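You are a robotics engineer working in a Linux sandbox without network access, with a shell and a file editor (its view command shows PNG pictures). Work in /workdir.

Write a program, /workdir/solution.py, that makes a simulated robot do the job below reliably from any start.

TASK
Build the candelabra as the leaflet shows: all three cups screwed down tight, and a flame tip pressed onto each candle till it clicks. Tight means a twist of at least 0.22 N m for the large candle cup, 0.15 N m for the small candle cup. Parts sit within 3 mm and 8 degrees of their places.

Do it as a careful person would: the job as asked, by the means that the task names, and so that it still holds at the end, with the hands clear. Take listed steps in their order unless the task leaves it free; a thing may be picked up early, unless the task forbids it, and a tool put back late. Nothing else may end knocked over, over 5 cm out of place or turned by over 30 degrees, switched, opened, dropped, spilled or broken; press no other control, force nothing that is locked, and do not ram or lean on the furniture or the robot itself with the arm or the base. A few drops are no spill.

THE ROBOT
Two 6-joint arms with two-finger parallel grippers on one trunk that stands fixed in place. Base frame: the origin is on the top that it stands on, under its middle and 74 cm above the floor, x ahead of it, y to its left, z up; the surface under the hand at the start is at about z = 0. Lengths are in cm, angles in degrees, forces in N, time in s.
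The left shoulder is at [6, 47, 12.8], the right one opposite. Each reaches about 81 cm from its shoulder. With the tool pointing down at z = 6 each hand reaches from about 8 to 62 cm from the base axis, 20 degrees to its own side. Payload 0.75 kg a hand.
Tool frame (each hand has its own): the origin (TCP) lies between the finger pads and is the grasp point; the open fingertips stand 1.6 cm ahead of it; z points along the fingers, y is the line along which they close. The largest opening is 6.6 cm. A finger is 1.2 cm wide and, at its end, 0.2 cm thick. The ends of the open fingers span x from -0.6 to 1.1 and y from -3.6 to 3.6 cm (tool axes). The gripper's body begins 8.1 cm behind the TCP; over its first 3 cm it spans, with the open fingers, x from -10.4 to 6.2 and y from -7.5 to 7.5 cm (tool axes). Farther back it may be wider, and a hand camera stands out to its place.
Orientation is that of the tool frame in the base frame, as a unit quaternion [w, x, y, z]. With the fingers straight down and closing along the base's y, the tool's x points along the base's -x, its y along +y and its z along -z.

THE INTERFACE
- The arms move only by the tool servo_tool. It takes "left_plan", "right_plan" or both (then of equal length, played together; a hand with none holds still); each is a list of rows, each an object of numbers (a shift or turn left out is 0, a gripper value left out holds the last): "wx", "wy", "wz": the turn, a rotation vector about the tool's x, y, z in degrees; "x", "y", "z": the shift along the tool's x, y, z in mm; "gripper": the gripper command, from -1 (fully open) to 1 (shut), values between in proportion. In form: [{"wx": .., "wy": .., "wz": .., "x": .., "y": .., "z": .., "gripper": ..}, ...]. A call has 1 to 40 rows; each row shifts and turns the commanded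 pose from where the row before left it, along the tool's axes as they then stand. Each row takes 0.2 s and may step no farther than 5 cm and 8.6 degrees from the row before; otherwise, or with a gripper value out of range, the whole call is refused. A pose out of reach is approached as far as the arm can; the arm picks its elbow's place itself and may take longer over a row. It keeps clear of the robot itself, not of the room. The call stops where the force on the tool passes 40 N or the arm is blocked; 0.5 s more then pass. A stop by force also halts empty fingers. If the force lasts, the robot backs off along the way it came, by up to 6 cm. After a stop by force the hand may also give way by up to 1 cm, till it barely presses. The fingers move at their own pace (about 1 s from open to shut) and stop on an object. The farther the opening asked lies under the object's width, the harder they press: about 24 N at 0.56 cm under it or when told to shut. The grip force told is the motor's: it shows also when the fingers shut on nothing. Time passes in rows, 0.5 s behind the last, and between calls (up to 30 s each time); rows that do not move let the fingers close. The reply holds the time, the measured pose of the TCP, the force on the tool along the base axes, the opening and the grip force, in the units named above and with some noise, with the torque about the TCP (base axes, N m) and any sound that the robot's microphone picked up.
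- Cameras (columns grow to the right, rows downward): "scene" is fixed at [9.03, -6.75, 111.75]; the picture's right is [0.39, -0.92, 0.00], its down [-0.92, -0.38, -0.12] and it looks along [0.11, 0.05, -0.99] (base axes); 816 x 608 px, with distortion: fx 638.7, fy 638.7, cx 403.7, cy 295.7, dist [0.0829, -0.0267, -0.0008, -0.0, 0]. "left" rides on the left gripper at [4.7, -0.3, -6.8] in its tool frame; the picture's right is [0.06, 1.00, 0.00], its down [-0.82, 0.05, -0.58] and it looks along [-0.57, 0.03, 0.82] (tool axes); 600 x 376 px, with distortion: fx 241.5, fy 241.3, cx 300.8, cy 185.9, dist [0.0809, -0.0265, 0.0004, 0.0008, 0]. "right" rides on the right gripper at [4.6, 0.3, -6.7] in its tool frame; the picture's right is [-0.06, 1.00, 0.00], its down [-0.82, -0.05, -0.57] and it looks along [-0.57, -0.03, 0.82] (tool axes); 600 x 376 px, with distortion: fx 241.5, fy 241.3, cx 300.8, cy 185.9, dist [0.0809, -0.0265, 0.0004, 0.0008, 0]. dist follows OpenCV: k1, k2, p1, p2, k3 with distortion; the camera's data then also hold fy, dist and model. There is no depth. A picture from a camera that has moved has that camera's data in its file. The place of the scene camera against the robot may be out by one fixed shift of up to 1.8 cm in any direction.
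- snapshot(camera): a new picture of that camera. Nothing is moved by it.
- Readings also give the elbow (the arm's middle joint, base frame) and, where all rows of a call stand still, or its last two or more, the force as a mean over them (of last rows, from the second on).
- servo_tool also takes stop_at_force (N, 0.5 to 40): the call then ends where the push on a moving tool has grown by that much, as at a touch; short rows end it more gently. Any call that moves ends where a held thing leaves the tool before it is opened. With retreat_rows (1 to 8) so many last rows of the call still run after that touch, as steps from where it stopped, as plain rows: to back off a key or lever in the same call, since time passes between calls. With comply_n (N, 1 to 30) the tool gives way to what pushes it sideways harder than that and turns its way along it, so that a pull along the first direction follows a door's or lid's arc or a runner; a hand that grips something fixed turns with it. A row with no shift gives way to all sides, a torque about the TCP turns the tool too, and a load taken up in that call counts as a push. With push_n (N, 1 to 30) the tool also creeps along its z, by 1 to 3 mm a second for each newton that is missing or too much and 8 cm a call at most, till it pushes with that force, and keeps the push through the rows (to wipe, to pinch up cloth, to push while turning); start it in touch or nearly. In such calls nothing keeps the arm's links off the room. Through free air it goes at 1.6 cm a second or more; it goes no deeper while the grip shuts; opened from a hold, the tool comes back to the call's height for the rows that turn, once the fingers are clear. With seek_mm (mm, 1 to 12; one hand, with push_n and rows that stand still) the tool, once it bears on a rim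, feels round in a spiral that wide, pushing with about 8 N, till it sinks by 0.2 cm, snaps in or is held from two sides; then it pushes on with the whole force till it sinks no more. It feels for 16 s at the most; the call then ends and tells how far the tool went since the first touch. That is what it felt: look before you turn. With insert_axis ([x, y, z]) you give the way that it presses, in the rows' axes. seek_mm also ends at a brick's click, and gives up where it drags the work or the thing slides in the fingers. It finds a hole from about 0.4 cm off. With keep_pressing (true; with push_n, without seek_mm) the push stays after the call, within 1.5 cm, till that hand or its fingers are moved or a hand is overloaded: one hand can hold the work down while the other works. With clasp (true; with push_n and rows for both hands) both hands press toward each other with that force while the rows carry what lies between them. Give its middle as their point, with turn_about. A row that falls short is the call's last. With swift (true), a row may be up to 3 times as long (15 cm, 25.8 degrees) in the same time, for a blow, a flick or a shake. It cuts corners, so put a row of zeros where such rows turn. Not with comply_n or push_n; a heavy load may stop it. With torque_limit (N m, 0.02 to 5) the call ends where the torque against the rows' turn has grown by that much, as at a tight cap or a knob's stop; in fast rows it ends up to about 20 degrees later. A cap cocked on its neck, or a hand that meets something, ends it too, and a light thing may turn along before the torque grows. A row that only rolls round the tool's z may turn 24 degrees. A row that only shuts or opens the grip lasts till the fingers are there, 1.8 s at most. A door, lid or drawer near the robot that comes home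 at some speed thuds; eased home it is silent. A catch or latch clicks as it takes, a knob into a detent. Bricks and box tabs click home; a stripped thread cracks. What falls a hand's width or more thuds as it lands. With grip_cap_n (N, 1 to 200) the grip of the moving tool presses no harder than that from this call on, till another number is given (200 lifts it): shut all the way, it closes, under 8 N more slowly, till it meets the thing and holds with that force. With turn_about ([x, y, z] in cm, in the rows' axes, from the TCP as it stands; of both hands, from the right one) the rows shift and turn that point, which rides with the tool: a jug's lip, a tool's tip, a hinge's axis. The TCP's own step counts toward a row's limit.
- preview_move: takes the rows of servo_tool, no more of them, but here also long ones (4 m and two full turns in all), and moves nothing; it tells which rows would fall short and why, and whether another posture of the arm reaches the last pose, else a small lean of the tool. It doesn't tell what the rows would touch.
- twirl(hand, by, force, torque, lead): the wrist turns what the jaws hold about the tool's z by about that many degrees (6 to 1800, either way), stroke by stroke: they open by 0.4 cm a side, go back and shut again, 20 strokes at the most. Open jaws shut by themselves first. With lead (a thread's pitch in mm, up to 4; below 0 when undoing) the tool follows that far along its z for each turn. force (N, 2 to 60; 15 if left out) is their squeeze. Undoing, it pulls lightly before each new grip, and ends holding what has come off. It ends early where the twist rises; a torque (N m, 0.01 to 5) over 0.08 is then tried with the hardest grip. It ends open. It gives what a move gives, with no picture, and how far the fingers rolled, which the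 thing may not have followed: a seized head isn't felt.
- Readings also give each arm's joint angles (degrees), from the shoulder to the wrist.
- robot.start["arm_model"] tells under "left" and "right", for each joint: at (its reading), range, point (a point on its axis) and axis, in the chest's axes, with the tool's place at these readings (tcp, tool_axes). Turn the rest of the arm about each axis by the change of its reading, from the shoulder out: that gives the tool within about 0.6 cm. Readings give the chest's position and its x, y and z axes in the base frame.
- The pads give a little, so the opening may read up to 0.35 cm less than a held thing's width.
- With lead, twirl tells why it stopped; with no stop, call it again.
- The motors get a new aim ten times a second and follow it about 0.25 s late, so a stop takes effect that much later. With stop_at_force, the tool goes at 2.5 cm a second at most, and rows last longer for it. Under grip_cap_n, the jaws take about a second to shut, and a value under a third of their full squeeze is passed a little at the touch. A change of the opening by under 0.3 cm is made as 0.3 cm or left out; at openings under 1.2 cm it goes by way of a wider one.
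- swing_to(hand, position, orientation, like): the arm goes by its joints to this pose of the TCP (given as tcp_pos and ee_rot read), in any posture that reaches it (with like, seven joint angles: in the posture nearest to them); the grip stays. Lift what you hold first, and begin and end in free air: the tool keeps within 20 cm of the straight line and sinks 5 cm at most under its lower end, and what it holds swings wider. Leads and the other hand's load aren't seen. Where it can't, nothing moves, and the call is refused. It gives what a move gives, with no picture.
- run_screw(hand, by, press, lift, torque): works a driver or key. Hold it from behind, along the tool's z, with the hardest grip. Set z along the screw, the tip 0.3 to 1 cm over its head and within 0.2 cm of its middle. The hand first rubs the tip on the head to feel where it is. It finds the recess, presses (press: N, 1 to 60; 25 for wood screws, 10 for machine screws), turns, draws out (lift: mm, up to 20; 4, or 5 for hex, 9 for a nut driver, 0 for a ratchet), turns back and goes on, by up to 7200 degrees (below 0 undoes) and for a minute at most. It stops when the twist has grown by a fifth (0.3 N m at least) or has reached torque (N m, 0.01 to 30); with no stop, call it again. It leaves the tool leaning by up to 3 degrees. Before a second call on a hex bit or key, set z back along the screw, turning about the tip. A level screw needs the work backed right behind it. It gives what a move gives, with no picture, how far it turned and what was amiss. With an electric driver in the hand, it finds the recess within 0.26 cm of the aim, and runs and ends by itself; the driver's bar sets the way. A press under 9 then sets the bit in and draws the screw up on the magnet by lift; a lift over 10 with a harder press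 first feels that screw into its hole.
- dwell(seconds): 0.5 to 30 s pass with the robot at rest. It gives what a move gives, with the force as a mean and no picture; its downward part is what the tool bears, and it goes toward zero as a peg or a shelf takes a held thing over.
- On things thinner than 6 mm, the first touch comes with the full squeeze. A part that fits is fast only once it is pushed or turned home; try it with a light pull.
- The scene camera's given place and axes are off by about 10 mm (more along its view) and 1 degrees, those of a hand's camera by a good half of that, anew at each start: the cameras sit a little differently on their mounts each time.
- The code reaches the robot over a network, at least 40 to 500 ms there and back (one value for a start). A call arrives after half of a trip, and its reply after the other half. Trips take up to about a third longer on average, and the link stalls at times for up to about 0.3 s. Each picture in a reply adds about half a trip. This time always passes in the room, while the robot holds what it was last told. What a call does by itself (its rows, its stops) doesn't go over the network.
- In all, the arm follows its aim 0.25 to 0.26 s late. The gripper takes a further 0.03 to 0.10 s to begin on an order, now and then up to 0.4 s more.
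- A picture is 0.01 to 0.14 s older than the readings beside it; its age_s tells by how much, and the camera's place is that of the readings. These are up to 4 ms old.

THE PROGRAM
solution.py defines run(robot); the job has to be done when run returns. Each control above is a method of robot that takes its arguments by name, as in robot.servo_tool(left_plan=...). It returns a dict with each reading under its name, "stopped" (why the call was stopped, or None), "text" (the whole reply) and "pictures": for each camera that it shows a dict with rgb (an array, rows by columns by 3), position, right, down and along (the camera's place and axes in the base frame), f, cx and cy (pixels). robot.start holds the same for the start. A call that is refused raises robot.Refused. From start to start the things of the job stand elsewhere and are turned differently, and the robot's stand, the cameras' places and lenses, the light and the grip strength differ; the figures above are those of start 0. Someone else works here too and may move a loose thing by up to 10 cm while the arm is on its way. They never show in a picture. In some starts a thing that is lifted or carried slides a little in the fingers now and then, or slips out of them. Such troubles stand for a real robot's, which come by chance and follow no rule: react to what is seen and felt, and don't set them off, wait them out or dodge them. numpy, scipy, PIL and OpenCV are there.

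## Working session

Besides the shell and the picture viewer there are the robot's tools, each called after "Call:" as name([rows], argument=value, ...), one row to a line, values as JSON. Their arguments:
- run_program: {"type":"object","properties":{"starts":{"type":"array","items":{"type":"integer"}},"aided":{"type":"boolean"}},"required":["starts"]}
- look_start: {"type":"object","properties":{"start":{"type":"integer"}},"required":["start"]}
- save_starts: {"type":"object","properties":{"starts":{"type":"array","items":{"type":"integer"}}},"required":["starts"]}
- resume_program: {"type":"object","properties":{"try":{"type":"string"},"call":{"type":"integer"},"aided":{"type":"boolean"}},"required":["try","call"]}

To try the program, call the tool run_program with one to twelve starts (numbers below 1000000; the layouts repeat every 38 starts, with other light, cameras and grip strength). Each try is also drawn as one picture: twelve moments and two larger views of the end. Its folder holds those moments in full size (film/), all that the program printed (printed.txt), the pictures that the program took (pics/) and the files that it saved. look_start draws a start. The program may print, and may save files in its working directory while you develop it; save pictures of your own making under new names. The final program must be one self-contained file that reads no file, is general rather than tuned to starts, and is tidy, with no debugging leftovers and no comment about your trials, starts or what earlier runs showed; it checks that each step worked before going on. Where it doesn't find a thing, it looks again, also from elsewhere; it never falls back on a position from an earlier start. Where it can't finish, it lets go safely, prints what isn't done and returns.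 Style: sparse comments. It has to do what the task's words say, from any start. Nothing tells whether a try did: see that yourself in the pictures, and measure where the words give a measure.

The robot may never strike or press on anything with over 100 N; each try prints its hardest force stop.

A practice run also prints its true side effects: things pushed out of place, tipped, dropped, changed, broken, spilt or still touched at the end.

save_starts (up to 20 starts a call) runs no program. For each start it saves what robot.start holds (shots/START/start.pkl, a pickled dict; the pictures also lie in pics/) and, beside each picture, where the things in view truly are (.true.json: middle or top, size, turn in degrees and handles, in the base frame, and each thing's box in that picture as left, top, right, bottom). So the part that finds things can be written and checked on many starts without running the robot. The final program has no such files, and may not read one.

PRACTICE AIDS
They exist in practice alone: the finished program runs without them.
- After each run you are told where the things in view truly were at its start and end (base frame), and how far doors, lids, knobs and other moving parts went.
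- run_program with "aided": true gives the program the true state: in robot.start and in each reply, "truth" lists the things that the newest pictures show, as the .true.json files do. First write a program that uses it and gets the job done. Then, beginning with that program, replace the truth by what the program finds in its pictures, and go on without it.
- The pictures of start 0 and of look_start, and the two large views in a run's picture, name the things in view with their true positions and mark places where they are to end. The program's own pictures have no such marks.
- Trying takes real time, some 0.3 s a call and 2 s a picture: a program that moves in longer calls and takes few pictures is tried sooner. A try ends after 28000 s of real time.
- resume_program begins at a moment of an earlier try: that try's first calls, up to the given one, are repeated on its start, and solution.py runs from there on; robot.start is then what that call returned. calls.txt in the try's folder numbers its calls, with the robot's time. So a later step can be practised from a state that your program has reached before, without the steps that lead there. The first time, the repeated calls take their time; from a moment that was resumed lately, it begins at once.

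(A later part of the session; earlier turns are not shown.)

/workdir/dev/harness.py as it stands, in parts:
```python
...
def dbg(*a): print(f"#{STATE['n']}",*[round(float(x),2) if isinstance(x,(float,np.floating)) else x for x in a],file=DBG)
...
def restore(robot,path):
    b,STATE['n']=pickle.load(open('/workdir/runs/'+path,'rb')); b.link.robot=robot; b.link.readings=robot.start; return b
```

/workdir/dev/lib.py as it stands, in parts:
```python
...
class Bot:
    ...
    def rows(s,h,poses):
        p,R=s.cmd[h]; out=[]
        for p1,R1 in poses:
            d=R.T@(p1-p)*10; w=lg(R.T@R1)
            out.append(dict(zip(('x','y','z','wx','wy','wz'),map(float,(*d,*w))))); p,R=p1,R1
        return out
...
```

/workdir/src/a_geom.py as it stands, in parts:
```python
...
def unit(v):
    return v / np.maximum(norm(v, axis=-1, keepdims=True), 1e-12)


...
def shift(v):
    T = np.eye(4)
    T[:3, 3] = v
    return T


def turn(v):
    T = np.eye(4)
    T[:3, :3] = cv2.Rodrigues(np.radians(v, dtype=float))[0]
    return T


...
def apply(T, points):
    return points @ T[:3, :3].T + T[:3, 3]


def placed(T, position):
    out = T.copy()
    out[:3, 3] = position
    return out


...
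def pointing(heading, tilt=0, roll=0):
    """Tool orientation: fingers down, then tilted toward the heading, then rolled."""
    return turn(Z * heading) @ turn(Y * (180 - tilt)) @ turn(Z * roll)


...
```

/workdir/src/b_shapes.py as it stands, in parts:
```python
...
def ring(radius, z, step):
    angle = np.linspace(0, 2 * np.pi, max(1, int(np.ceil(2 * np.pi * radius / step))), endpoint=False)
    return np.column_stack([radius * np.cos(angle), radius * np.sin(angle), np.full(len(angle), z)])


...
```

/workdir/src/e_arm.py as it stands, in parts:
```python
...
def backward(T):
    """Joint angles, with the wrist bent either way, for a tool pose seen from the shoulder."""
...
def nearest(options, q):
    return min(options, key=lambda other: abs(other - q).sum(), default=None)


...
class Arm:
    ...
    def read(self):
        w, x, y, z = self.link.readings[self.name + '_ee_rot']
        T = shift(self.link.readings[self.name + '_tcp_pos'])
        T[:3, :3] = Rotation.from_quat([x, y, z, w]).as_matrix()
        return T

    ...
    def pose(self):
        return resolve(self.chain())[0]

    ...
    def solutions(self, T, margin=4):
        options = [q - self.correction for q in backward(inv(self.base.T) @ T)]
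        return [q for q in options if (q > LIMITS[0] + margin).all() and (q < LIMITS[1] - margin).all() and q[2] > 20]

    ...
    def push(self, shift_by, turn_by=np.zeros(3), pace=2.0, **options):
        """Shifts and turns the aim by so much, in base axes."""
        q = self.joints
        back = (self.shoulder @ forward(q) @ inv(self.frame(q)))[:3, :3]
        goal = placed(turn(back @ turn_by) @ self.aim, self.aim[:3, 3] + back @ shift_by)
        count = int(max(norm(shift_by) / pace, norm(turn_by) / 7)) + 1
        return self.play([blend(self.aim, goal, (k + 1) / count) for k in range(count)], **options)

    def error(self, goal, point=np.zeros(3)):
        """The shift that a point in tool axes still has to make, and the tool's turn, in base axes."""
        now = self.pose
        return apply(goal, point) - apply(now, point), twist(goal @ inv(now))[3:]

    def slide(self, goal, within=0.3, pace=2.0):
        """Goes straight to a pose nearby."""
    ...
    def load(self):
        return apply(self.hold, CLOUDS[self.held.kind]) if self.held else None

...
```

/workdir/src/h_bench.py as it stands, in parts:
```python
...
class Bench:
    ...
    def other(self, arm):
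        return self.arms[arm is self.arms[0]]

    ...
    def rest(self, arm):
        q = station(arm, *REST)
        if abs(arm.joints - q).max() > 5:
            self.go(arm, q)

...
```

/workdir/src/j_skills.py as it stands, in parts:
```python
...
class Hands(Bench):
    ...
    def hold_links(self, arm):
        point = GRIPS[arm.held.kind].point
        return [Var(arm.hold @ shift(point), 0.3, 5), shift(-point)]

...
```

View /workdir/v/a.png

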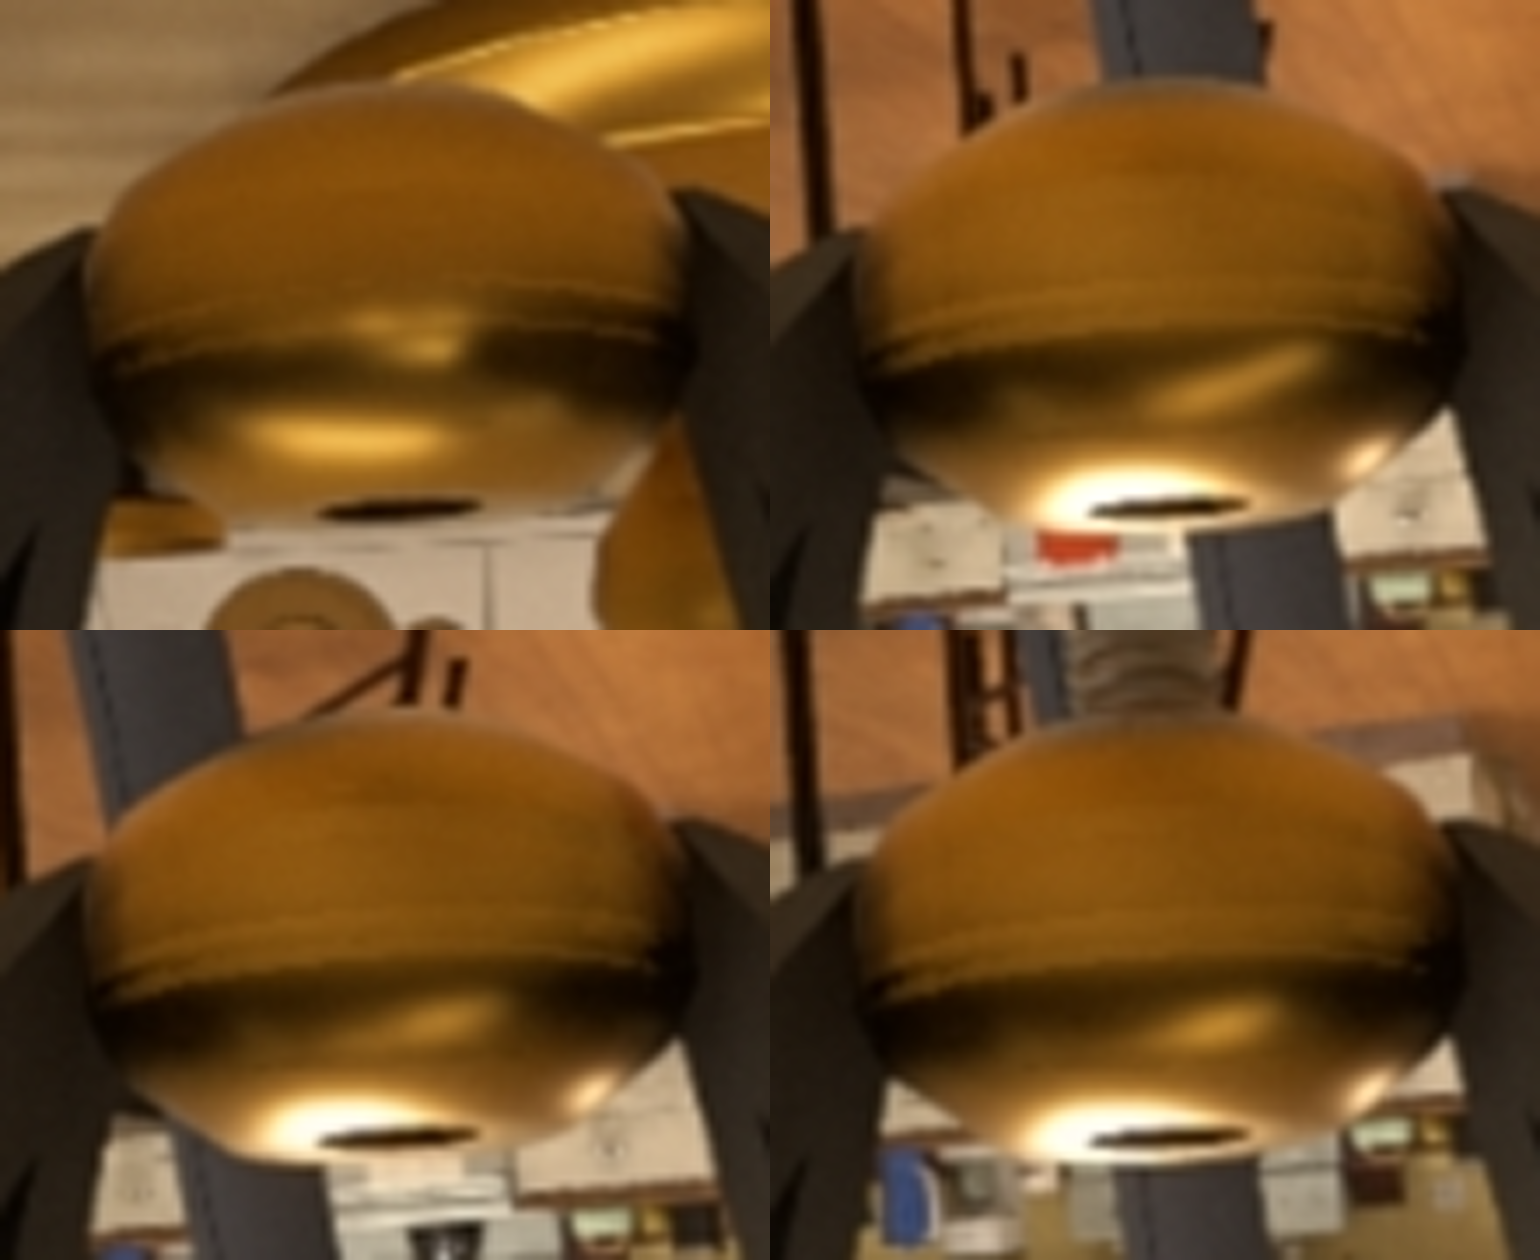

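```bash
cd /workdir; sed -i 's/before \& after \& (m @ n < 0.8)/before \& after \& (m @ n < 0.6)/' src/b_shapes.py; python - <<'EOF'
p='/workdir/src/j_skills.py'; s=open(p).read()
s=s.replace("return [Var(arm.hold @ shift(point), 0.3, 5), shift(-point)]","spin = 2 * (arm.held.kind in ('hub', 'arm'))\n        return [Var(arm.hold @ shift(point), 0.3, (1, 1, spin)), shift(-point)]")
open(p,'w').write(s)
EOF
cat > solution.py <<'EOF'
import sys; sys.path.insert(0,'/workdir/dev')
from harness import *
def run(robot):
    try:
        STATE['keep']=False; b=restore(robot,'014_start18/ck_vase.pkl'); rng=np.random.default_rng(1); R=[]
        P=np.array([.3,0,2.])
        for a,head,tilt,pos in ((b.arms[1],120,45,(22,-8,24)),(b.arms[1],70,0,(26,-18,21)),(b.arms[0],-75,35,(22,-2,24))):
            b.rest(b.other(a)); G=placed(pointing(head,tilt),pos); b.go(a,max(a.solutions(shift(3*Z)@G),key=lambda q:q[4]))
            for trial in range(4):
                a.slide(shift(ring(2.5,3,1)[rng.integers(15)])@G); a.slide(shift(2.7*Z)@G); rows=[]
                due=a.error(G,P)[0]@-Z
                for d in np.arange(2.4,-.4,-.3):
                    gap,ang=a.error(G,P); left=gap@-Z; due+=.8*(left-due)
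                    ang=.5*ang*(norm(ang)>.4); sw=np.cross(np.radians(ang),a.pose[:3,:3]@P)
                    a.push(.65*gap*[1,1,0]-(due-d)*Z-sw,ang,.5); due=d
                    qa=nearest(backward(inv(a.shoulder)@a.aim),a.joints); qr=nearest(backward(inv(a.shoulder)@a.read),a.joints)
                    rows.append(np.r_[10*(a.error(G,P)[0]+d*Z),qa-qr,qr,qa])
                R.append(np.array(rows))
        pickle.dump(R,open('R.pkl','wb'))
    except Exception: dbg(traceback.format_exc()); print('failed')
EOF
```

```text
(no output)
```

Call:
resume_program(try="014_start18", call=138)

```text
start 18: the program ran to its end; ended at 435 s after 177 calls; force stops 0; side effects: none; picture: runs/015_start18/film.png
truly, at the start (base frame, cm): candelabra foot middle [28.2, -1.6, 9.9], turned 121.0 degrees; vase column middle [46.0, 10.9, 2.4], turned 178.0 degrees; column bead middle [10.2, -11.8, 1.0], turned -161.0 degrees; arm hub middle [23.5, 30.1, 1.4], turned 133.0 degrees; upper column middle [52.5, -32.0, 2.8], turned 100.0 degrees; large drip pan middle [35.1, -26.0, 2.6], turned -90.0 degrees; candle arm middle [10.2, 28.3, 0.7], turned -51.0 degrees; small drip pan middle [35.1, -34.5, 2.6], turned -90.0 degrees; candle arm middle [35.8, 15.7, 2.7], turned 150.0 degrees; small drip pan middle [35.1, -17.5, 2.6], turned -90.0 degrees; battery candle middle [39.0, -44.3, 3.4], turned -51.0 degrees; battery candle middle [49.5, -38.3, 3.4], turned -158.0 degrees; battery candle middle [14.3, -27.3, 3.4], turned 142.0 degrees; large candle cup middle [17.1, 12.6, 1.7], turned -109.0 degrees; small candle cup middle [18.1, -19.3, 1.7], turned -80.0 degrees; small candle cup middle [21.5, -45.1, 1.7], turned 165.0 degrees
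truly, at the end (base frame, cm): candelabra foot middle [22.1, -7.7, 9.9], turned 113.0 degrees; vase column middle [22.1, -7.7, 5.4], turned -124.0 degrees; column bead middle [10.2, -11.8, 1.0], turned -161.0 degrees; arm hub middle [23.5, 30.1, 1.4], turned 133.0 degrees; upper column middle [52.5, -32.0, 2.8], turned 100.0 degrees; large drip pan middle [35.1, -26.0, 2.6], turned -90.0 degrees; candle arm middle [10.2, 28.3, 0.7], turned -51.0 degrees; small drip pan middle [35.1, -34.5, 2.6], turned -90.0 degrees; candle arm middle [35.8, 15.7, 2.7], turned 150.0 degrees; small drip pan middle [35.1, -17.5, 2.6], turned -90.0 degrees; battery candle middle [39.0, -44.3, 3.4], turned -51.0 degrees; battery candle middle [49.5, -38.3, 3.4], turned -158.0 degrees; battery candle middle [14.3, -27.3, 3.4], turned 142.0 degrees; large candle cup middle [17.1, 12.6, 1.7], turned -109.0 degrees; small candle cup middle [18.1, -19.3, 1.7], turned -80.0 degrees; small candle cup middle [21.5, -45.1, 1.7], turned 165.0 degrees
```

```bash
cd /workdir; cat runs/015_start18/debug.txt; python - <<'EOF'
import pickle,numpy as np
np.set_printoptions(precision=2,suppress=True,linewidth=200)
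R=np.array(pickle.load(open('runs/015_start18/R.pkl','rb')))
print(np.hypot(R[...,0],R[...,1]).round(1))
for k in (0,5,9):
    print(np.column_stack([R[k,:,:3],R[k,:,3:9],np.vstack([np.zeros(6),np.diff(R[k,:,9:15],axis=0)])]))
EOF
```

```text
[[1.3 2.7 1.5 1.2 0.8 0.9 1.2 1.2 1.3 0.6]
 [4.  2.2 1.  0.6 1.1 1.3 2.1 1.5 0.9 0.8]
 [1.7 2.4 2.7 2.8 2.2 0.8 0.6 0.7 0.4 1.2]
 [1.7 1.4 2.  1.6 1.3 2.  1.4 1.4 1.2 0.5]
 [1.6 1.2 0.3 0.5 0.3 2.  2.3 1.8 1.3 1.1]
 [1.2 0.6 1.  0.5 0.5 0.9 0.9 0.9 1.2 1.1]
 [2.8 2.5 1.  0.8 0.6 0.7 0.7 0.9 0.6 0.7]
 [2.5 2.  1.5 1.6 0.4 0.5 1.1 1.2 1.1 1. ]
 [3.  1.5 1.3 1.  0.7 0.4 0.5 0.8 0.7 0.8]
 [1.1 2.1 0.8 1.1 0.9 0.5 0.5 1.4 1.5 1.6]
 [2.8 1.8 1.8 0.3 0.6 1.6 1.7 1.6 1.4 0.4]
 [3.3 3.2 1.8 1.5 1.3 0.9 0.9 0.5 0.4 0.7]]
[[ 0.41 -1.22 -2.6  -0.35 -0.07 -0.89  0.05  0.08 -0.39  0.    0.    0.    0.    0.    0.  ]
 [-1.74 -2.12 -4.28 -0.33 -0.14 -0.19  0.11  0.14 -0.47 -0.03  0.06  0.15 -0.12 -0.63 -0.35]
 [-1.39 -0.45 -0.05 -0.24 -0.17 -0.27  0.18  0.24 -0.39 -0.05 -0.02  1.26  0.02 -0.65 -0.59]
 [-1.16 -0.32 -0.64 -0.2  -0.2  -0.11  0.24  0.23 -0.49  0.03  0.05  0.37  0.03 -0.25 -0.13]
 [-0.5   0.62  0.07 -0.12 -0.23 -0.04  0.34 -0.01 -0.66 -0.   -0.02  0.67  0.05 -0.3  -0.28]
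 [-0.52  0.78 -0.04 -0.01 -0.13 -0.18  0.28  0.05 -0.5  -0.02 -0.02  0.61  0.19 -0.5  -0.51]
 [-0.47  1.09 -0.85  0.12 -0.1  -0.03  0.35 -0.27 -0.6  -0.03  0.07  0.31  0.06 -0.15 -0.26]
 [-1.12  0.44 -0.45  0.19 -0.07 -0.    0.42 -0.16 -0.7   0.04  0.13  0.5   0.1  -0.67 -0.33]
 [-1.2   0.39 -0.27  0.31 -0.05 -0.01  0.4  -0.12 -0.67  0.    0.02  0.61  0.18 -0.58 -0.43]
 [-0.06  0.61  0.72  0.26  0.11 -0.32  0.47  0.14 -0.78  0.12  0.02  0.72  0.15 -0.51 -0.43]]
[[ 1.05  0.55 -0.37  0.16 -1.11  0.03  0.16 -0.23 -0.17  0.    0.    0.    0.    0.    0.  ]
 [ 0.63  0.07 -0.86  0.15 -1.    0.05  0.1  -0.22 -0.18 -0.05  0.    0.48  0.06 -0.63 -0.05]
 [ 0.96  0.06  0.54  0.05 -0.93 -0.17  0.1  -0.07 -0.28  0.04 -0.03  0.88 -0.   -0.85  0.04]
 [ 0.5  -0.05 -0.56 -0.07 -0.87 -0.1   0.25 -0.12 -0.41  0.04  0.02  0.34 -0.15 -0.42  0.04]
 [ 0.5  -0.11 -0.65 -0.08 -0.75 -0.14  0.19 -0.05 -0.42 -0.04 -0.09  0.66  0.06 -0.72 -0.04]
 [ 0.78 -0.34 -0.35 -0.16 -0.63 -0.24  0.14  0.07 -0.44 -0.04  0.07  0.55  0.15 -0.55 -0.04]
 [ 0.88 -0.04 -0.45 -0.23 -0.56 -0.25  0.14  0.01 -0.52 -0.01 -0.03  0.6   0.   -0.56 -0.01]
 [ 0.22 -0.89 -1.93 -0.35 -0.54  0.07  0.23 -0.13 -0.65  0.04  0.06  0.22 -0.09 -0.49  0.05]
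 [ 0.8  -0.91 -2.83 -0.45 -0.37  0.35  0.15 -0.35 -0.69 -0.02  0.01  0.39  0.15 -0.33 -0.03]
 [ 0.68  0.81  0.46 -0.34 -0.14 -0.13  0.06 -0.07 -0.51 -0.23 -0.02  1.23  0.09 -0.99 -0.24]]
[[-0.63  0.94 -3.41  0.26  0.06 -1.53 -0.18  0.69 -0.21  0.    0.    0.    0.    0.    0.  ]
 [-0.32  2.1  -5.63  0.25 -0.11 -0.5   0.05  0.17 -0.41 -0.    0.11  0.05 -0.22 -0.28  0.07]
 [-0.7   0.31  1.14  0.34 -0.17 -0.77 -0.4   0.32  0.26 -0.09 -0.07  1.76  0.54 -1.23 -0.8 ]
 [-0.94  0.56 -0.58  0.27 -0.2  -0.65 -0.35  0.4   0.28  0.02 -0.05  0.38 -0.02 -0.51 -0.06]
 [-0.94  0.05  1.77  0.29 -0.34 -0.72 -0.58  0.4   0.58 -0.01  0.12  0.71  0.06 -0.48  0.01]
 [-0.18 -0.5   1.49  0.31 -0.38 -0.79 -0.63  0.29  0.84 -0.01 -0.03  0.49 -0.15 -0.28  0.05]
 [ 0.01 -0.5  -0.01  0.36 -0.4  -0.65 -0.8   0.03  1.18 -0.03 -0.01  0.3   0.02 -0.29 -0.03]
 [ 1.23  0.75  0.51  0.43 -0.36 -0.91 -0.5   0.48  0.61 -0.03 -0.04  0.89 -0.47 -1.2   0.93]
 [ 1.39  0.42  1.03  0.48 -0.45 -0.9  -0.33  0.38  0.43  0.09  0.06  0.52 -0.29 -0.4   0.38]
 [ 1.34  0.96 -1.78  0.57 -0.48 -0.51 -0.23  0.1   0.19 -0.04  0.03  0.04  0.08 -0.19  0.01]]
```

```bash
cd /workdir; cat > solution.py <<'EOF'
import sys; sys.path.insert(0,'/workdir/dev')
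from harness import *
def run(robot):
    try:
        STATE['keep']=False; b=restore(robot,'014_start18/ck_vase.pkl'); rng=np.random.default_rng(1); R=[]
        P=np.array([.3,0,2.])
        for a,head,tilt,pos in ((b.arms[1],120,45,(22,-8,24)),(b.arms[1],70,0,(26,-18,21)),(b.arms[0],-75,35,(22,-2,24))):
            b.rest(b.other(a)); G=placed(pointing(head,tilt),pos); b.go(a,max(a.solutions(shift(3*Z)@G),key=lambda q:q[4]))
            C=shift(apply(G,P)); q0=nearest(a.solutions(G),a.joints)
            def at(w,d): return shift(d*Z)@C@turn(w*d)@inv(C)@G
            W=unit(rng.normal(size=(200,3)))*1.8
            w=max(W,key=lambda w:(abs(nearest(a.solutions(at(w,1)),q0)-q0)/[.35,.45,.45,.5,.5,.01]).min()); dbg(w,nearest(a.solutions(at(w,1)),q0)-q0)
            for trial in range(6):
                step,gain,rows_n=[(.3,.5,1),(.3,.5,1),(.2,.5,1),(.2,.5,1),(.3,.5,3),(.3,.5,3)][trial]
                a.slide(shift(ring(2.5,3,1)[rng.integers(15)])@G); a.slide(at(w,9*step)); rows=[]
                prev=9*step
                for d in np.arange(8,-2,-1)*step:
                    gap,ang=a.error(at(w,prev),P); g=.8 if d>5.5*step else gain
                    gap2,ang2=a.error(at(w,d),P)
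                    dp=gap2-(1-g)*gap; da=ang2-(1-.5*g)*ang
                    sw=np.cross(np.radians(da),a.pose[:3,:3]@P); v=dp-sw
                    a.push(v,da,norm(v)/(rows_n-.5)); prev=d
                    qa=nearest(backward(inv(a.shoulder)@a.aim),a.joints); qr=nearest(backward(inv(a.shoulder)@a.read),a.joints)
                    rows.append(np.r_[10*(a.error(G,P)[0]+d*Z),qa-qr,qr,qa])
                R.append(np.array(rows))
        pickle.dump(R,open('R.pkl','wb'))
    except Exception: dbg(traceback.format_exc()); print('failed')
EOF
cat > dev/t22.py <<'EOF'
import pickle,numpy as np,sys
np.set_printoptions(precision=2,suppress=True,linewidth=200)
R=np.array(pickle.load(open(f'runs/{sys.argv[1]}/R.pkl','rb')))
print(np.hypot(R[...,0],R[...,1]).round(1))
for k in map(int,sys.argv[2:]):
    print(np.column_stack([R[k,:,:3],R[k,:,3:9],np.vstack([np.zeros(6),np.diff(R[k,:,9:15],axis=0)])]))
EOF
```

```text
(no output)
```

Call:
resume_program(try="014_start18", call=138)

```text
start 18: the program ran to its end; ended at 536 s after 263 calls; force stops 0; side effects: none; picture: runs/016_start18/film.png
truly, at the start (base frame, cm): candelabra foot middle [28.2, -1.6, 9.9], turned 121.0 degrees; vase column middle [46.0, 10.9, 2.4], turned 178.0 degrees; column bead middle [10.2, -11.8, 1.0], turned -161.0 degrees; arm hub middle [23.5, 30.1, 1.4], turned 133.0 degrees; upper column middle [52.5, -32.0, 2.8], turned 100.0 degrees; large drip pan middle [35.1, -26.0, 2.6], turned -90.0 degrees; candle arm middle [10.2, 28.3, 0.7], turned -51.0 degrees; small drip pan middle [35.1, -34.5, 2.6], turned -90.0 degrees; candle arm middle [35.8, 15.7, 2.7], turned 150.0 degrees; small drip pan middle [35.1, -17.5, 2.6], turned -90.0 degrees; battery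 candle middle [39.0, -44.3, 3.4], turned -51.0 degrees; battery candle middle [49.5, -38.3, 3.4], turned -158.0 degrees; battery candle middle [14.3, -27.3, 3.4], turned 142.0 degrees; large candle cup middle [17.1, 12.6, 1.7], turned -109.0 degrees; small candle cup middle [18.1, -19.3, 1.7], turned -80.0 degrees; small candle cup middle [21.5, -45.1, 1.7], turned 165.0 degrees
truly, at the end (base frame, cm): candelabra foot middle [22.1, -7.7, 9.9], turned 113.0 degrees; vase column middle [22.1, -7.7, 5.4], turned -124.0 degrees; column bead middle [10.2, -11.8, 1.0], turned -161.0 degrees; arm hub middle [23.5, 30.1, 1.4], turned 133.0 degrees; upper column middle [52.5, -32.0, 2.8], turned 100.0 degrees; large drip pan middle [35.1, -26.0, 2.6], turned -90.0 degrees; candle arm middle [10.2, 28.3, 0.7], turned -51.0 degrees; small drip pan middle [35.1, -34.5, 2.6], turned -90.0 degrees; candle arm middle [35.8, 15.7, 2.7], turned 150.0 degrees; small drip pan middle [35.1, -17.5, 2.6], turned -90.0 degrees; battery candle middle [39.0, -44.3, 3.4], turned -51.0 degrees; battery candle middle [49.5, -38.3, 3.4], turned -158.0 degrees; battery candle middle [14.3, -27.3, 3.4], turned 142.0 degrees; large candle cup middle [17.1, 12.6, 1.7], turned -109.0 degrees; small candle cup middle [18.1, -19.3, 1.7], turned -80.0 degrees; small candle cup middle [21.5, -45.1, 1.7], turned 165.0 degrees
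```

```bash
cd /workdir; cat runs/016_start18/debug.txt; python dev/t22.py 016_start18 0 10
```

```text
#139 [-1.16 -0.44 -1.3 ] [ 0.7  -0.63 -1.8  -2.12  0.7   3.87]
#226 [-0.39  1.75 -0.14] [-0.75  0.87 -2.91  1.21  3.37 -0.65]
#315 [ 1.58 -0.4   0.76] [-0.63  0.81 -3.57  1.94  4.09 -1.87]
[[1.6 0.8 1.1 1.4 1.6 0.7 1.1 0.9 0.5 0.6]
 [1.  2.3 0.7 0.7 1.  0.3 0.6 0.6 0.8 1.5]
 [0.5 0.4 0.8 0.5 0.5 1.  0.5 0.7 0.5 0.9]
 [1.9 2.7 3.8 1.6 1.4 0.2 0.7 0.9 1.  0.6]
 [2.4 0.9 0.7 0.9 0.6 0.8 0.4 0.9 0.6 0.1]
 [4.1 3.9 3.3 2.  1.7 1.1 1.2 0.5 0.3 0.6]
 [3.2 2.2 0.5 0.3 0.4 0.8 0.6 0.5 0.2 0.1]
 [2.6 3.1 1.  0.6 0.5 0.6 0.9 0.6 0.5 0.7]
 [0.5 2.3 1.  1.3 0.7 0.3 0.3 0.6 0.5 0.8]
 [1.4 4.1 2.6 1.9 0.9 1.  0.9 0.6 0.  0.5]
 [2.1 4.  1.7 1.6 0.5 1.  0.1 0.2 1.2 0.2]
 [2.5 2.9 3.1 2.3 0.8 0.9 0.7 0.6 0.7 0.8]
 [2.1 2.1 1.6 1.  0.5 0.4 0.2 0.3 0.8 0.9]
 [3.2 1.6 0.3 0.9 0.2 0.5 0.4 1.3 0.3 0.5]
 [1.5 2.3 1.1 1.7 0.5 0.3 1.1 0.3 0.4 0.3]
 [2.  0.5 0.5 1.6 0.4 0.8 0.4 0.8 0.6 0.8]
 [0.5 1.  0.5 0.4 0.4 0.6 0.2 0.8 0.4 0.7]
 [3.4 1.3 0.3 0.6 0.3 0.3 0.3 0.2 0.9 0.5]]
[[ 1.51  0.48  0.4  -0.6  -0.96 -0.31  0.65  0.29 -0.68  0.    0.    0.    0.    0.    0.  ]
 [ 0.01  0.75 -4.31 -0.26 -0.7  -0.05  0.14 -0.08 -0.18 -0.74 -0.02  0.24  1.37  0.13 -1.96]
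 [-0.07  1.09 -1.04 -0.32 -0.36 -0.34  0.44  0.27 -0.7  -0.05 -0.06  1.31  0.32 -1.07 -0.8 ]
 [ 1.34  0.41 -2.22 -0.55 -0.12 -0.28  0.63  0.32 -0.74  0.06  0.04  0.47  0.5  -0.29 -1.18]
 [ 1.52  0.48 -3.28 -0.42 -0.04 -0.13  0.26 -0.06 -0.19 -0.43  0.26  0.42  1.12  0.18 -1.87]
 [ 0.23  0.61 -2.14 -0.36  0.02 -0.06  0.38 -0.08 -0.38 -0.31  0.29  0.57  0.51 -0.31 -0.99]
 [ 0.57  0.92 -0.34 -0.35  0.17 -0.39  0.34  0.1  -0.35 -0.19  0.14  0.93  0.68 -0.47 -1.18]
 [ 0.82 -0.42 -1.22 -0.51  0.16 -0.18  0.43  0.12 -0.79 -0.02  0.34  0.17  0.52 -0.17 -0.65]
 [ 0.08 -0.48  0.   -0.53  0.05 -0.12  0.53  0.17 -0.75 -0.26  0.38  0.49  0.56 -0.2  -1.33]
 [ 0.46  0.43  0.18 -0.46  0.15 -0.32  0.41  0.16 -0.71 -0.31  0.1   0.73  0.77 -0.1  -1.23]]
[[-1.68 -1.26 -2.62 -0.23 -0.47 -0.05 -0.34 -0.35 -0.15  0.    0.    0.    0.    0.    0.  ]
 [-3.83 -1.19  2.51  0.12 -1.04  0.08 -0.3   0.03  0.13 -0.   -0.03  1.55 -0.48 -1.85  0.06]
 [-1.54  0.7   2.49  0.47 -1.41  0.11 -0.54 -0.23  0.35  0.22 -0.41  1.08 -0.17 -0.49  0.29]
 [-1.56  0.04  0.75  0.46 -1.47  0.29 -0.39 -0.25  0.21  0.42 -0.36  0.64 -0.58 -0.93  0.46]
 [-0.15  0.51  1.1   0.52 -1.21 -0.16 -0.55  0.1   0.19  0.28 -0.69  1.44 -0.23 -1.41  0.25]
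 [-0.89  0.34 -0.37  0.53 -1.39  0.24 -0.38 -0.27  0.26  0.28 -0.08  0.37 -0.59 -0.56  0.13]
 [ 0.02  0.08  0.58  0.6  -1.2  -0.13 -0.61  0.15  0.37  0.23 -0.53  1.37 -0.14 -1.53  0.12]
 [ 0.1  -0.19 -0.31  0.47 -1.3   0.11 -0.44 -0.1   0.17  0.4  -0.14  0.56 -0.59 -0.69  0.42]
 [ 0.81  0.9  -0.36  0.55 -0.98 -0.22 -0.6   0.04  0.36  0.13 -0.6   1.27 -0.21 -1.2  -0.02]
 [ 0.16  0.11 -0.35  0.41 -1.07 -0.08 -0.37 -0.02  0.    0.38 -0.03  0.62 -0.65 -0.95  0.59]]
```

```bash
cd /workdir; ls; wc -l src/*.py dev/*.py solution.py; cat src/a_geom.py src/b_shapes.py
```

```text
dev
pics
runs
shots
solution.py
src
start0
v
    94 src/a_geom.py
   124 src/b_shapes.py
    66 src/c_parts.py
   215 src/d_vision.py
   221 src/e_arm.py
    93 src/f_plan.py
   250 src/g_find.py
   128 src/h_bench.py
   108 src/i_grasp.py
   113 src/j_skills.py
    23 dev/core.py
    52 dev/fing.py
    39 dev/harness.py
    50 dev/kin.py
    83 dev/lib.py
    12 dev/models.py
    52 dev/prof.py
    13 dev/replay.py
     8 dev/sheet.py
    11 dev/show.py
    17 dev/t1.py
    28 dev/t10.py
    24 dev/t11.py
     9 dev/t12.py
    14 dev/t13.py
    14 dev/t14.py
    36 dev/t15.py
    13 dev/t16.py
    17 dev/t17.py
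    34 dev/t18.py
    26 dev/t19.py
    34 dev/t2.py
     9 dev/t20.py
    37 dev/t21.py
     6 dev/t22.py
    20 dev/t3.py
    11 dev/t4.py
    16 dev/t5.py
    16 dev/t6.py
     9 dev/t7.py
    34 dev/t8.py
    21 dev/t9.py
    88 dev/vis.py
    27 solution.py
  2315 total
"""Builds the candelabra. Lengths are in cm, angles in degrees, poses are 4x4 matrices."""
import collections
import contextlib
import copy
import itertools

import cv2
import numpy as np
from numpy.linalg import norm
from scipy import ndimage, optimize
from scipy.spatial import ConvexHull, cKDTree
from scipy.spatial.transform import Rotation

X, Y, Z = np.eye(3)


def first(row):
    return row[0]


def unit(v):
    return v / np.maximum(norm(v, axis=-1, keepdims=True), 1e-12)


def wrap(angle):
    return (angle + 180) % 360 - 180


def bearing(v):
    return np.degrees(np.arctan2(v[1], v[0]))


def between(a, b):
    return np.degrees(np.arccos(np.clip(unit(a) @ unit(b), -1, 1)))


def shift(v):
    T = np.eye(4)
    T[:3, 3] = v
    return T


def turn(v):
    T = np.eye(4)
    T[:3, :3] = cv2.Rodrigues(np.radians(v, dtype=float))[0]
    return T


def motion(v):
    return shift(v[:3]) @ turn(v[3:])


def twist(T):
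    return np.r_[T[:3, 3], Rotation.from_matrix(T[:3, :3]).as_rotvec(degrees=True)]


def inv(T):
    out = np.eye(4)
    out[:3, :3] = T[:3, :3].T
    out[:3, 3] = -T[:3, 3] @ T[:3, :3]
    return out


def apply(T, points):
    return points @ T[:3, :3].T + T[:3, 3]


def placed(T, position):
    out = T.copy()
    out[:3, 3] = position
    return out


def aligned(T, axis):
    """T turned about its origin by the least angle that lays its z along axis."""
    return placed(turn(unit(np.cross(T[:3, 2], axis)) * between(T[:3, 2], axis)) @ T, T[:3, 3])


def blend(A, B, t):
    return A @ motion(twist(inv(A) @ B) * t)


def pointing(heading, tilt=0, roll=0):
    """Tool orientation: fingers down, then tilted toward the heading, then rolled."""
    return turn(Z * heading) @ turn(Y * (180 - tilt)) @ turn(Z * roll)


def corners(*spans):
    return np.array(list(itertools.product(*spans)), float)


def along(a, b, step):
    n = max(1, int(np.ceil(norm(b - a) / step)))
    return a + (b - a) * ((np.arange(n) + 0.5) / n)[:, None]
# ---------------------------------------------------------------- shapes
# edges() gives rows of: point, tangent, outward direction, 1 if on the silhouette.
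# A tone weighs log red, green and blue so that the material stands out from the table.

BRASS, IVORY, DARK, STEEL = (0, 120, -120), (-200, 0, 200), (-20, -20, -20), (0, 0, 0)


class Lathe:
    """A body turned about z from an anticlockwise (radius, height) profile."""

    def __init__(self, profile, tone=BRASS):
        self.profile, self.tone = np.array(profile, float), tone
        self.next = np.roll(self.profile, -1, 0)
        self.tangent = unit(self.next - self.profile)
        self.normal = self.tangent[:, ::-1] * [1, -1]
        (_, self.low), (self.radius, self.high) = self.profile.min(0), self.profile.max(0)
        section = np.zeros((int((self.high - self.low) * 100) + 21, int(self.radius * 100) + 11), np.uint8)
        cv2.fillPoly(section, [np.round((self.profile - [0, self.low - 0.1]) * 1600).astype(np.int32)], 1, shift=4)
        self.section = cv2.erode(section, np.ones((5, 5), np.uint8)) > 0
        rings = np.vstack([self.profile] + [along(a, b, 0.7) for a, b in zip(self.profile, self.next)])
        self.cloud = thinned(np.vstack([ring(r, z, 0.3) for r, z in rings]), 0.45)

    def edges(self, eye, step):
        far, side = np.hypot(eye[0], eye[1]) + 1e-9, np.arctan2(eye[1], eye[0])
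        rows = []
        for a, b, t, n, m in zip(self.profile, self.next, self.tangent, self.normal, np.roll(self.normal, 1, 0)):
            if a[0] > 0:
                c, s, _ = ring(1, 0, min(step / a[0], 0.5)).T
                gap = eye[0] * c + eye[1] * s - a[0]
                before, after = (k[0] * gap + k[1] * (eye[2] - a[1]) > 0 for k in (m, n))
                rim = (before != after) & (m[0] * n[1] > m[1] * n[0])
                keep = rim | (before & after & (m @ n < 0.6))
                out, one = unit(m + n), np.ones_like(c)
                rows.append(np.column_stack([a[0] * c, a[0] * s, a[1] * one, -s, c, 0 * one,
                                             out[0] * c, out[0] * s, out[1] * one, rim])[keep])
            graze = (n[0] * a[0] - n[1] * (eye[2] - a[1])) / (n[0] * far) if n[0] > 0.01 else 1
            if abs(graze) < 1:
                r, z = along(a, b, step).T
                for angle in (side + np.arccos(graze), side - np.arccos(graze)):
                    c, s = np.cos(angle), np.sin(angle)
                    rest = [t[0] * c, t[0] * s, t[1], n[0] * c, n[0] * s, n[1], 1]
                    rows.append(np.column_stack([r * c, r * s, z, np.tile(rest, (len(r), 1))]))
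        return np.vstack(rows)

    def hides(self, points, eye):
        d = unit(eye - points)
        a = (d[:, :2] ** 2).sum(1) + 1e-9
        b = (d[:, :2] * points[:, :2]).sum(1)
        root = np.sqrt(np.maximum(b * b - a * ((points[:, :2] ** 2).sum(1) - self.radius ** 2), 0))
        slab = np.sort((np.array([self.low, self.high]) - points[:, 2:]) / (d[:, 2:] + 1e-9), 1)
        first = np.maximum(np.maximum((-b - root) / a, slab[:, 0]), 0.04)
        last = np.minimum(np.minimum((root - b) / a, slab[:, 1]), norm(eye - points, axis=1))
        hit = last > first
        t = np.linspace(first[hit], last[hit], 32).T
        P = points[hit, None] + d[hit, None] * t[..., None]
        hit[hit] = self.section[((P[..., 2] - self.low) * 100 + 10.5).astype(int),
                                (np.hypot(P[..., 0], P[..., 1]) * 100 + 0.5).astype(int)].any(1)
        return hit


class Hull:
    """A convex body round some points."""

    def __init__(self, points, tone=BRASS):
        self.points, self.tone = np.array(points, float), tone
        hull = ConvexHull(self.points)
        self.planes = np.unique(hull.equations.round(6), axis=0)
        self.creases = []
        for i, j in ((i, j) for i, row in enumerate(hull.neighbors) for j in row if j > i):
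            m, n = hull.equations[[i, j], :3]
            if m @ n < 0.99999:
                self.creases.append((*self.points[np.intersect1d(hull.simplices[i], hull.simplices[j])], m, n))
        self.cloud = np.vstack([self.points] + [along(a, b, 1.0) for a, b, _, _ in self.creases])

    def edges(self, eye, step):
        rows = [np.zeros((0, 10))]
        for a, b, m, n in self.creases:
            front = int(m @ (eye - a) > 0) + int(n @ (eye - a) > 0)
            if front == 1 or (front == 2 and m @ n < 0.8):
                P = along(a, b, step)
                rows.append(np.column_stack([P, np.tile([*unit(b - a), *unit(m + n), front == 1], (len(P), 1))]))
        return np.vstack(rows)

    def distance(self, points):
        return (points @ self.planes[:, :3].T + self.planes[:, 3]).max(-1)

    def hides(self, points, eye, margin=-0.01):
        start = points @ self.planes[:, :3].T + self.planes[:, 3] - margin
        rate = (eye - points) @ self.planes[:, :3].T + 1e-12
        t = -start / rate
        return np.where(rate < 0, t, 0).max(1).clip(0) < np.where(rate > 0, t, 1).min(1).clip(None, 1)


class Tube:
    """A round bar bent along a line of points."""

    def __init__(self, line, radius, tone=BRASS):
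        self.line, self.radius, self.tone = np.array(line, float), radius, tone
        self.core = self.spine(0.15)[0]
        self.cloud = np.vstack([self.core[::3] + d * radius for d in (X, -X, Y, -Y, Z, -Z)])

    def spine(self, step):
        runs = [(along(a, b, step), unit(b - a)) for a, b in zip(self.line, self.line[1:])]
        return np.vstack([P for P, _ in runs]), np.vstack([np.tile(t, (len(P), 1)) for P, t in runs])

    def edges(self, eye, step):
        P, t = self.spine(step)
        n = unit(np.cross(t, eye - P))
        return np.vstack([np.column_stack([P + s * n * self.radius, t, s * n, np.ones(len(P))]) for s in (1, -1)])

    def hides(self, points, eye):
        d = unit(eye - points)
        t = d @ self.core.T - (d * points).sum(1, keepdims=True)
        miss = (self.core ** 2).sum(1) - 2 * points @ self.core.T + (points ** 2).sum(1, keepdims=True) - t * t
        return ((t > 0) & (miss < (self.radius - 0.02) ** 2)).any(1)


def ring(radius, z, step):
    angle = np.linspace(0, 2 * np.pi, max(1, int(np.ceil(2 * np.pi * radius / step))), endpoint=False)
    return np.column_stack([radius * np.cos(angle), radius * np.sin(angle), np.full(len(angle), z)])


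def thinned(points, cell):
    return points[np.unique(np.floor(points / cell + 0.5), axis=0, return_index=True)[1]]
```

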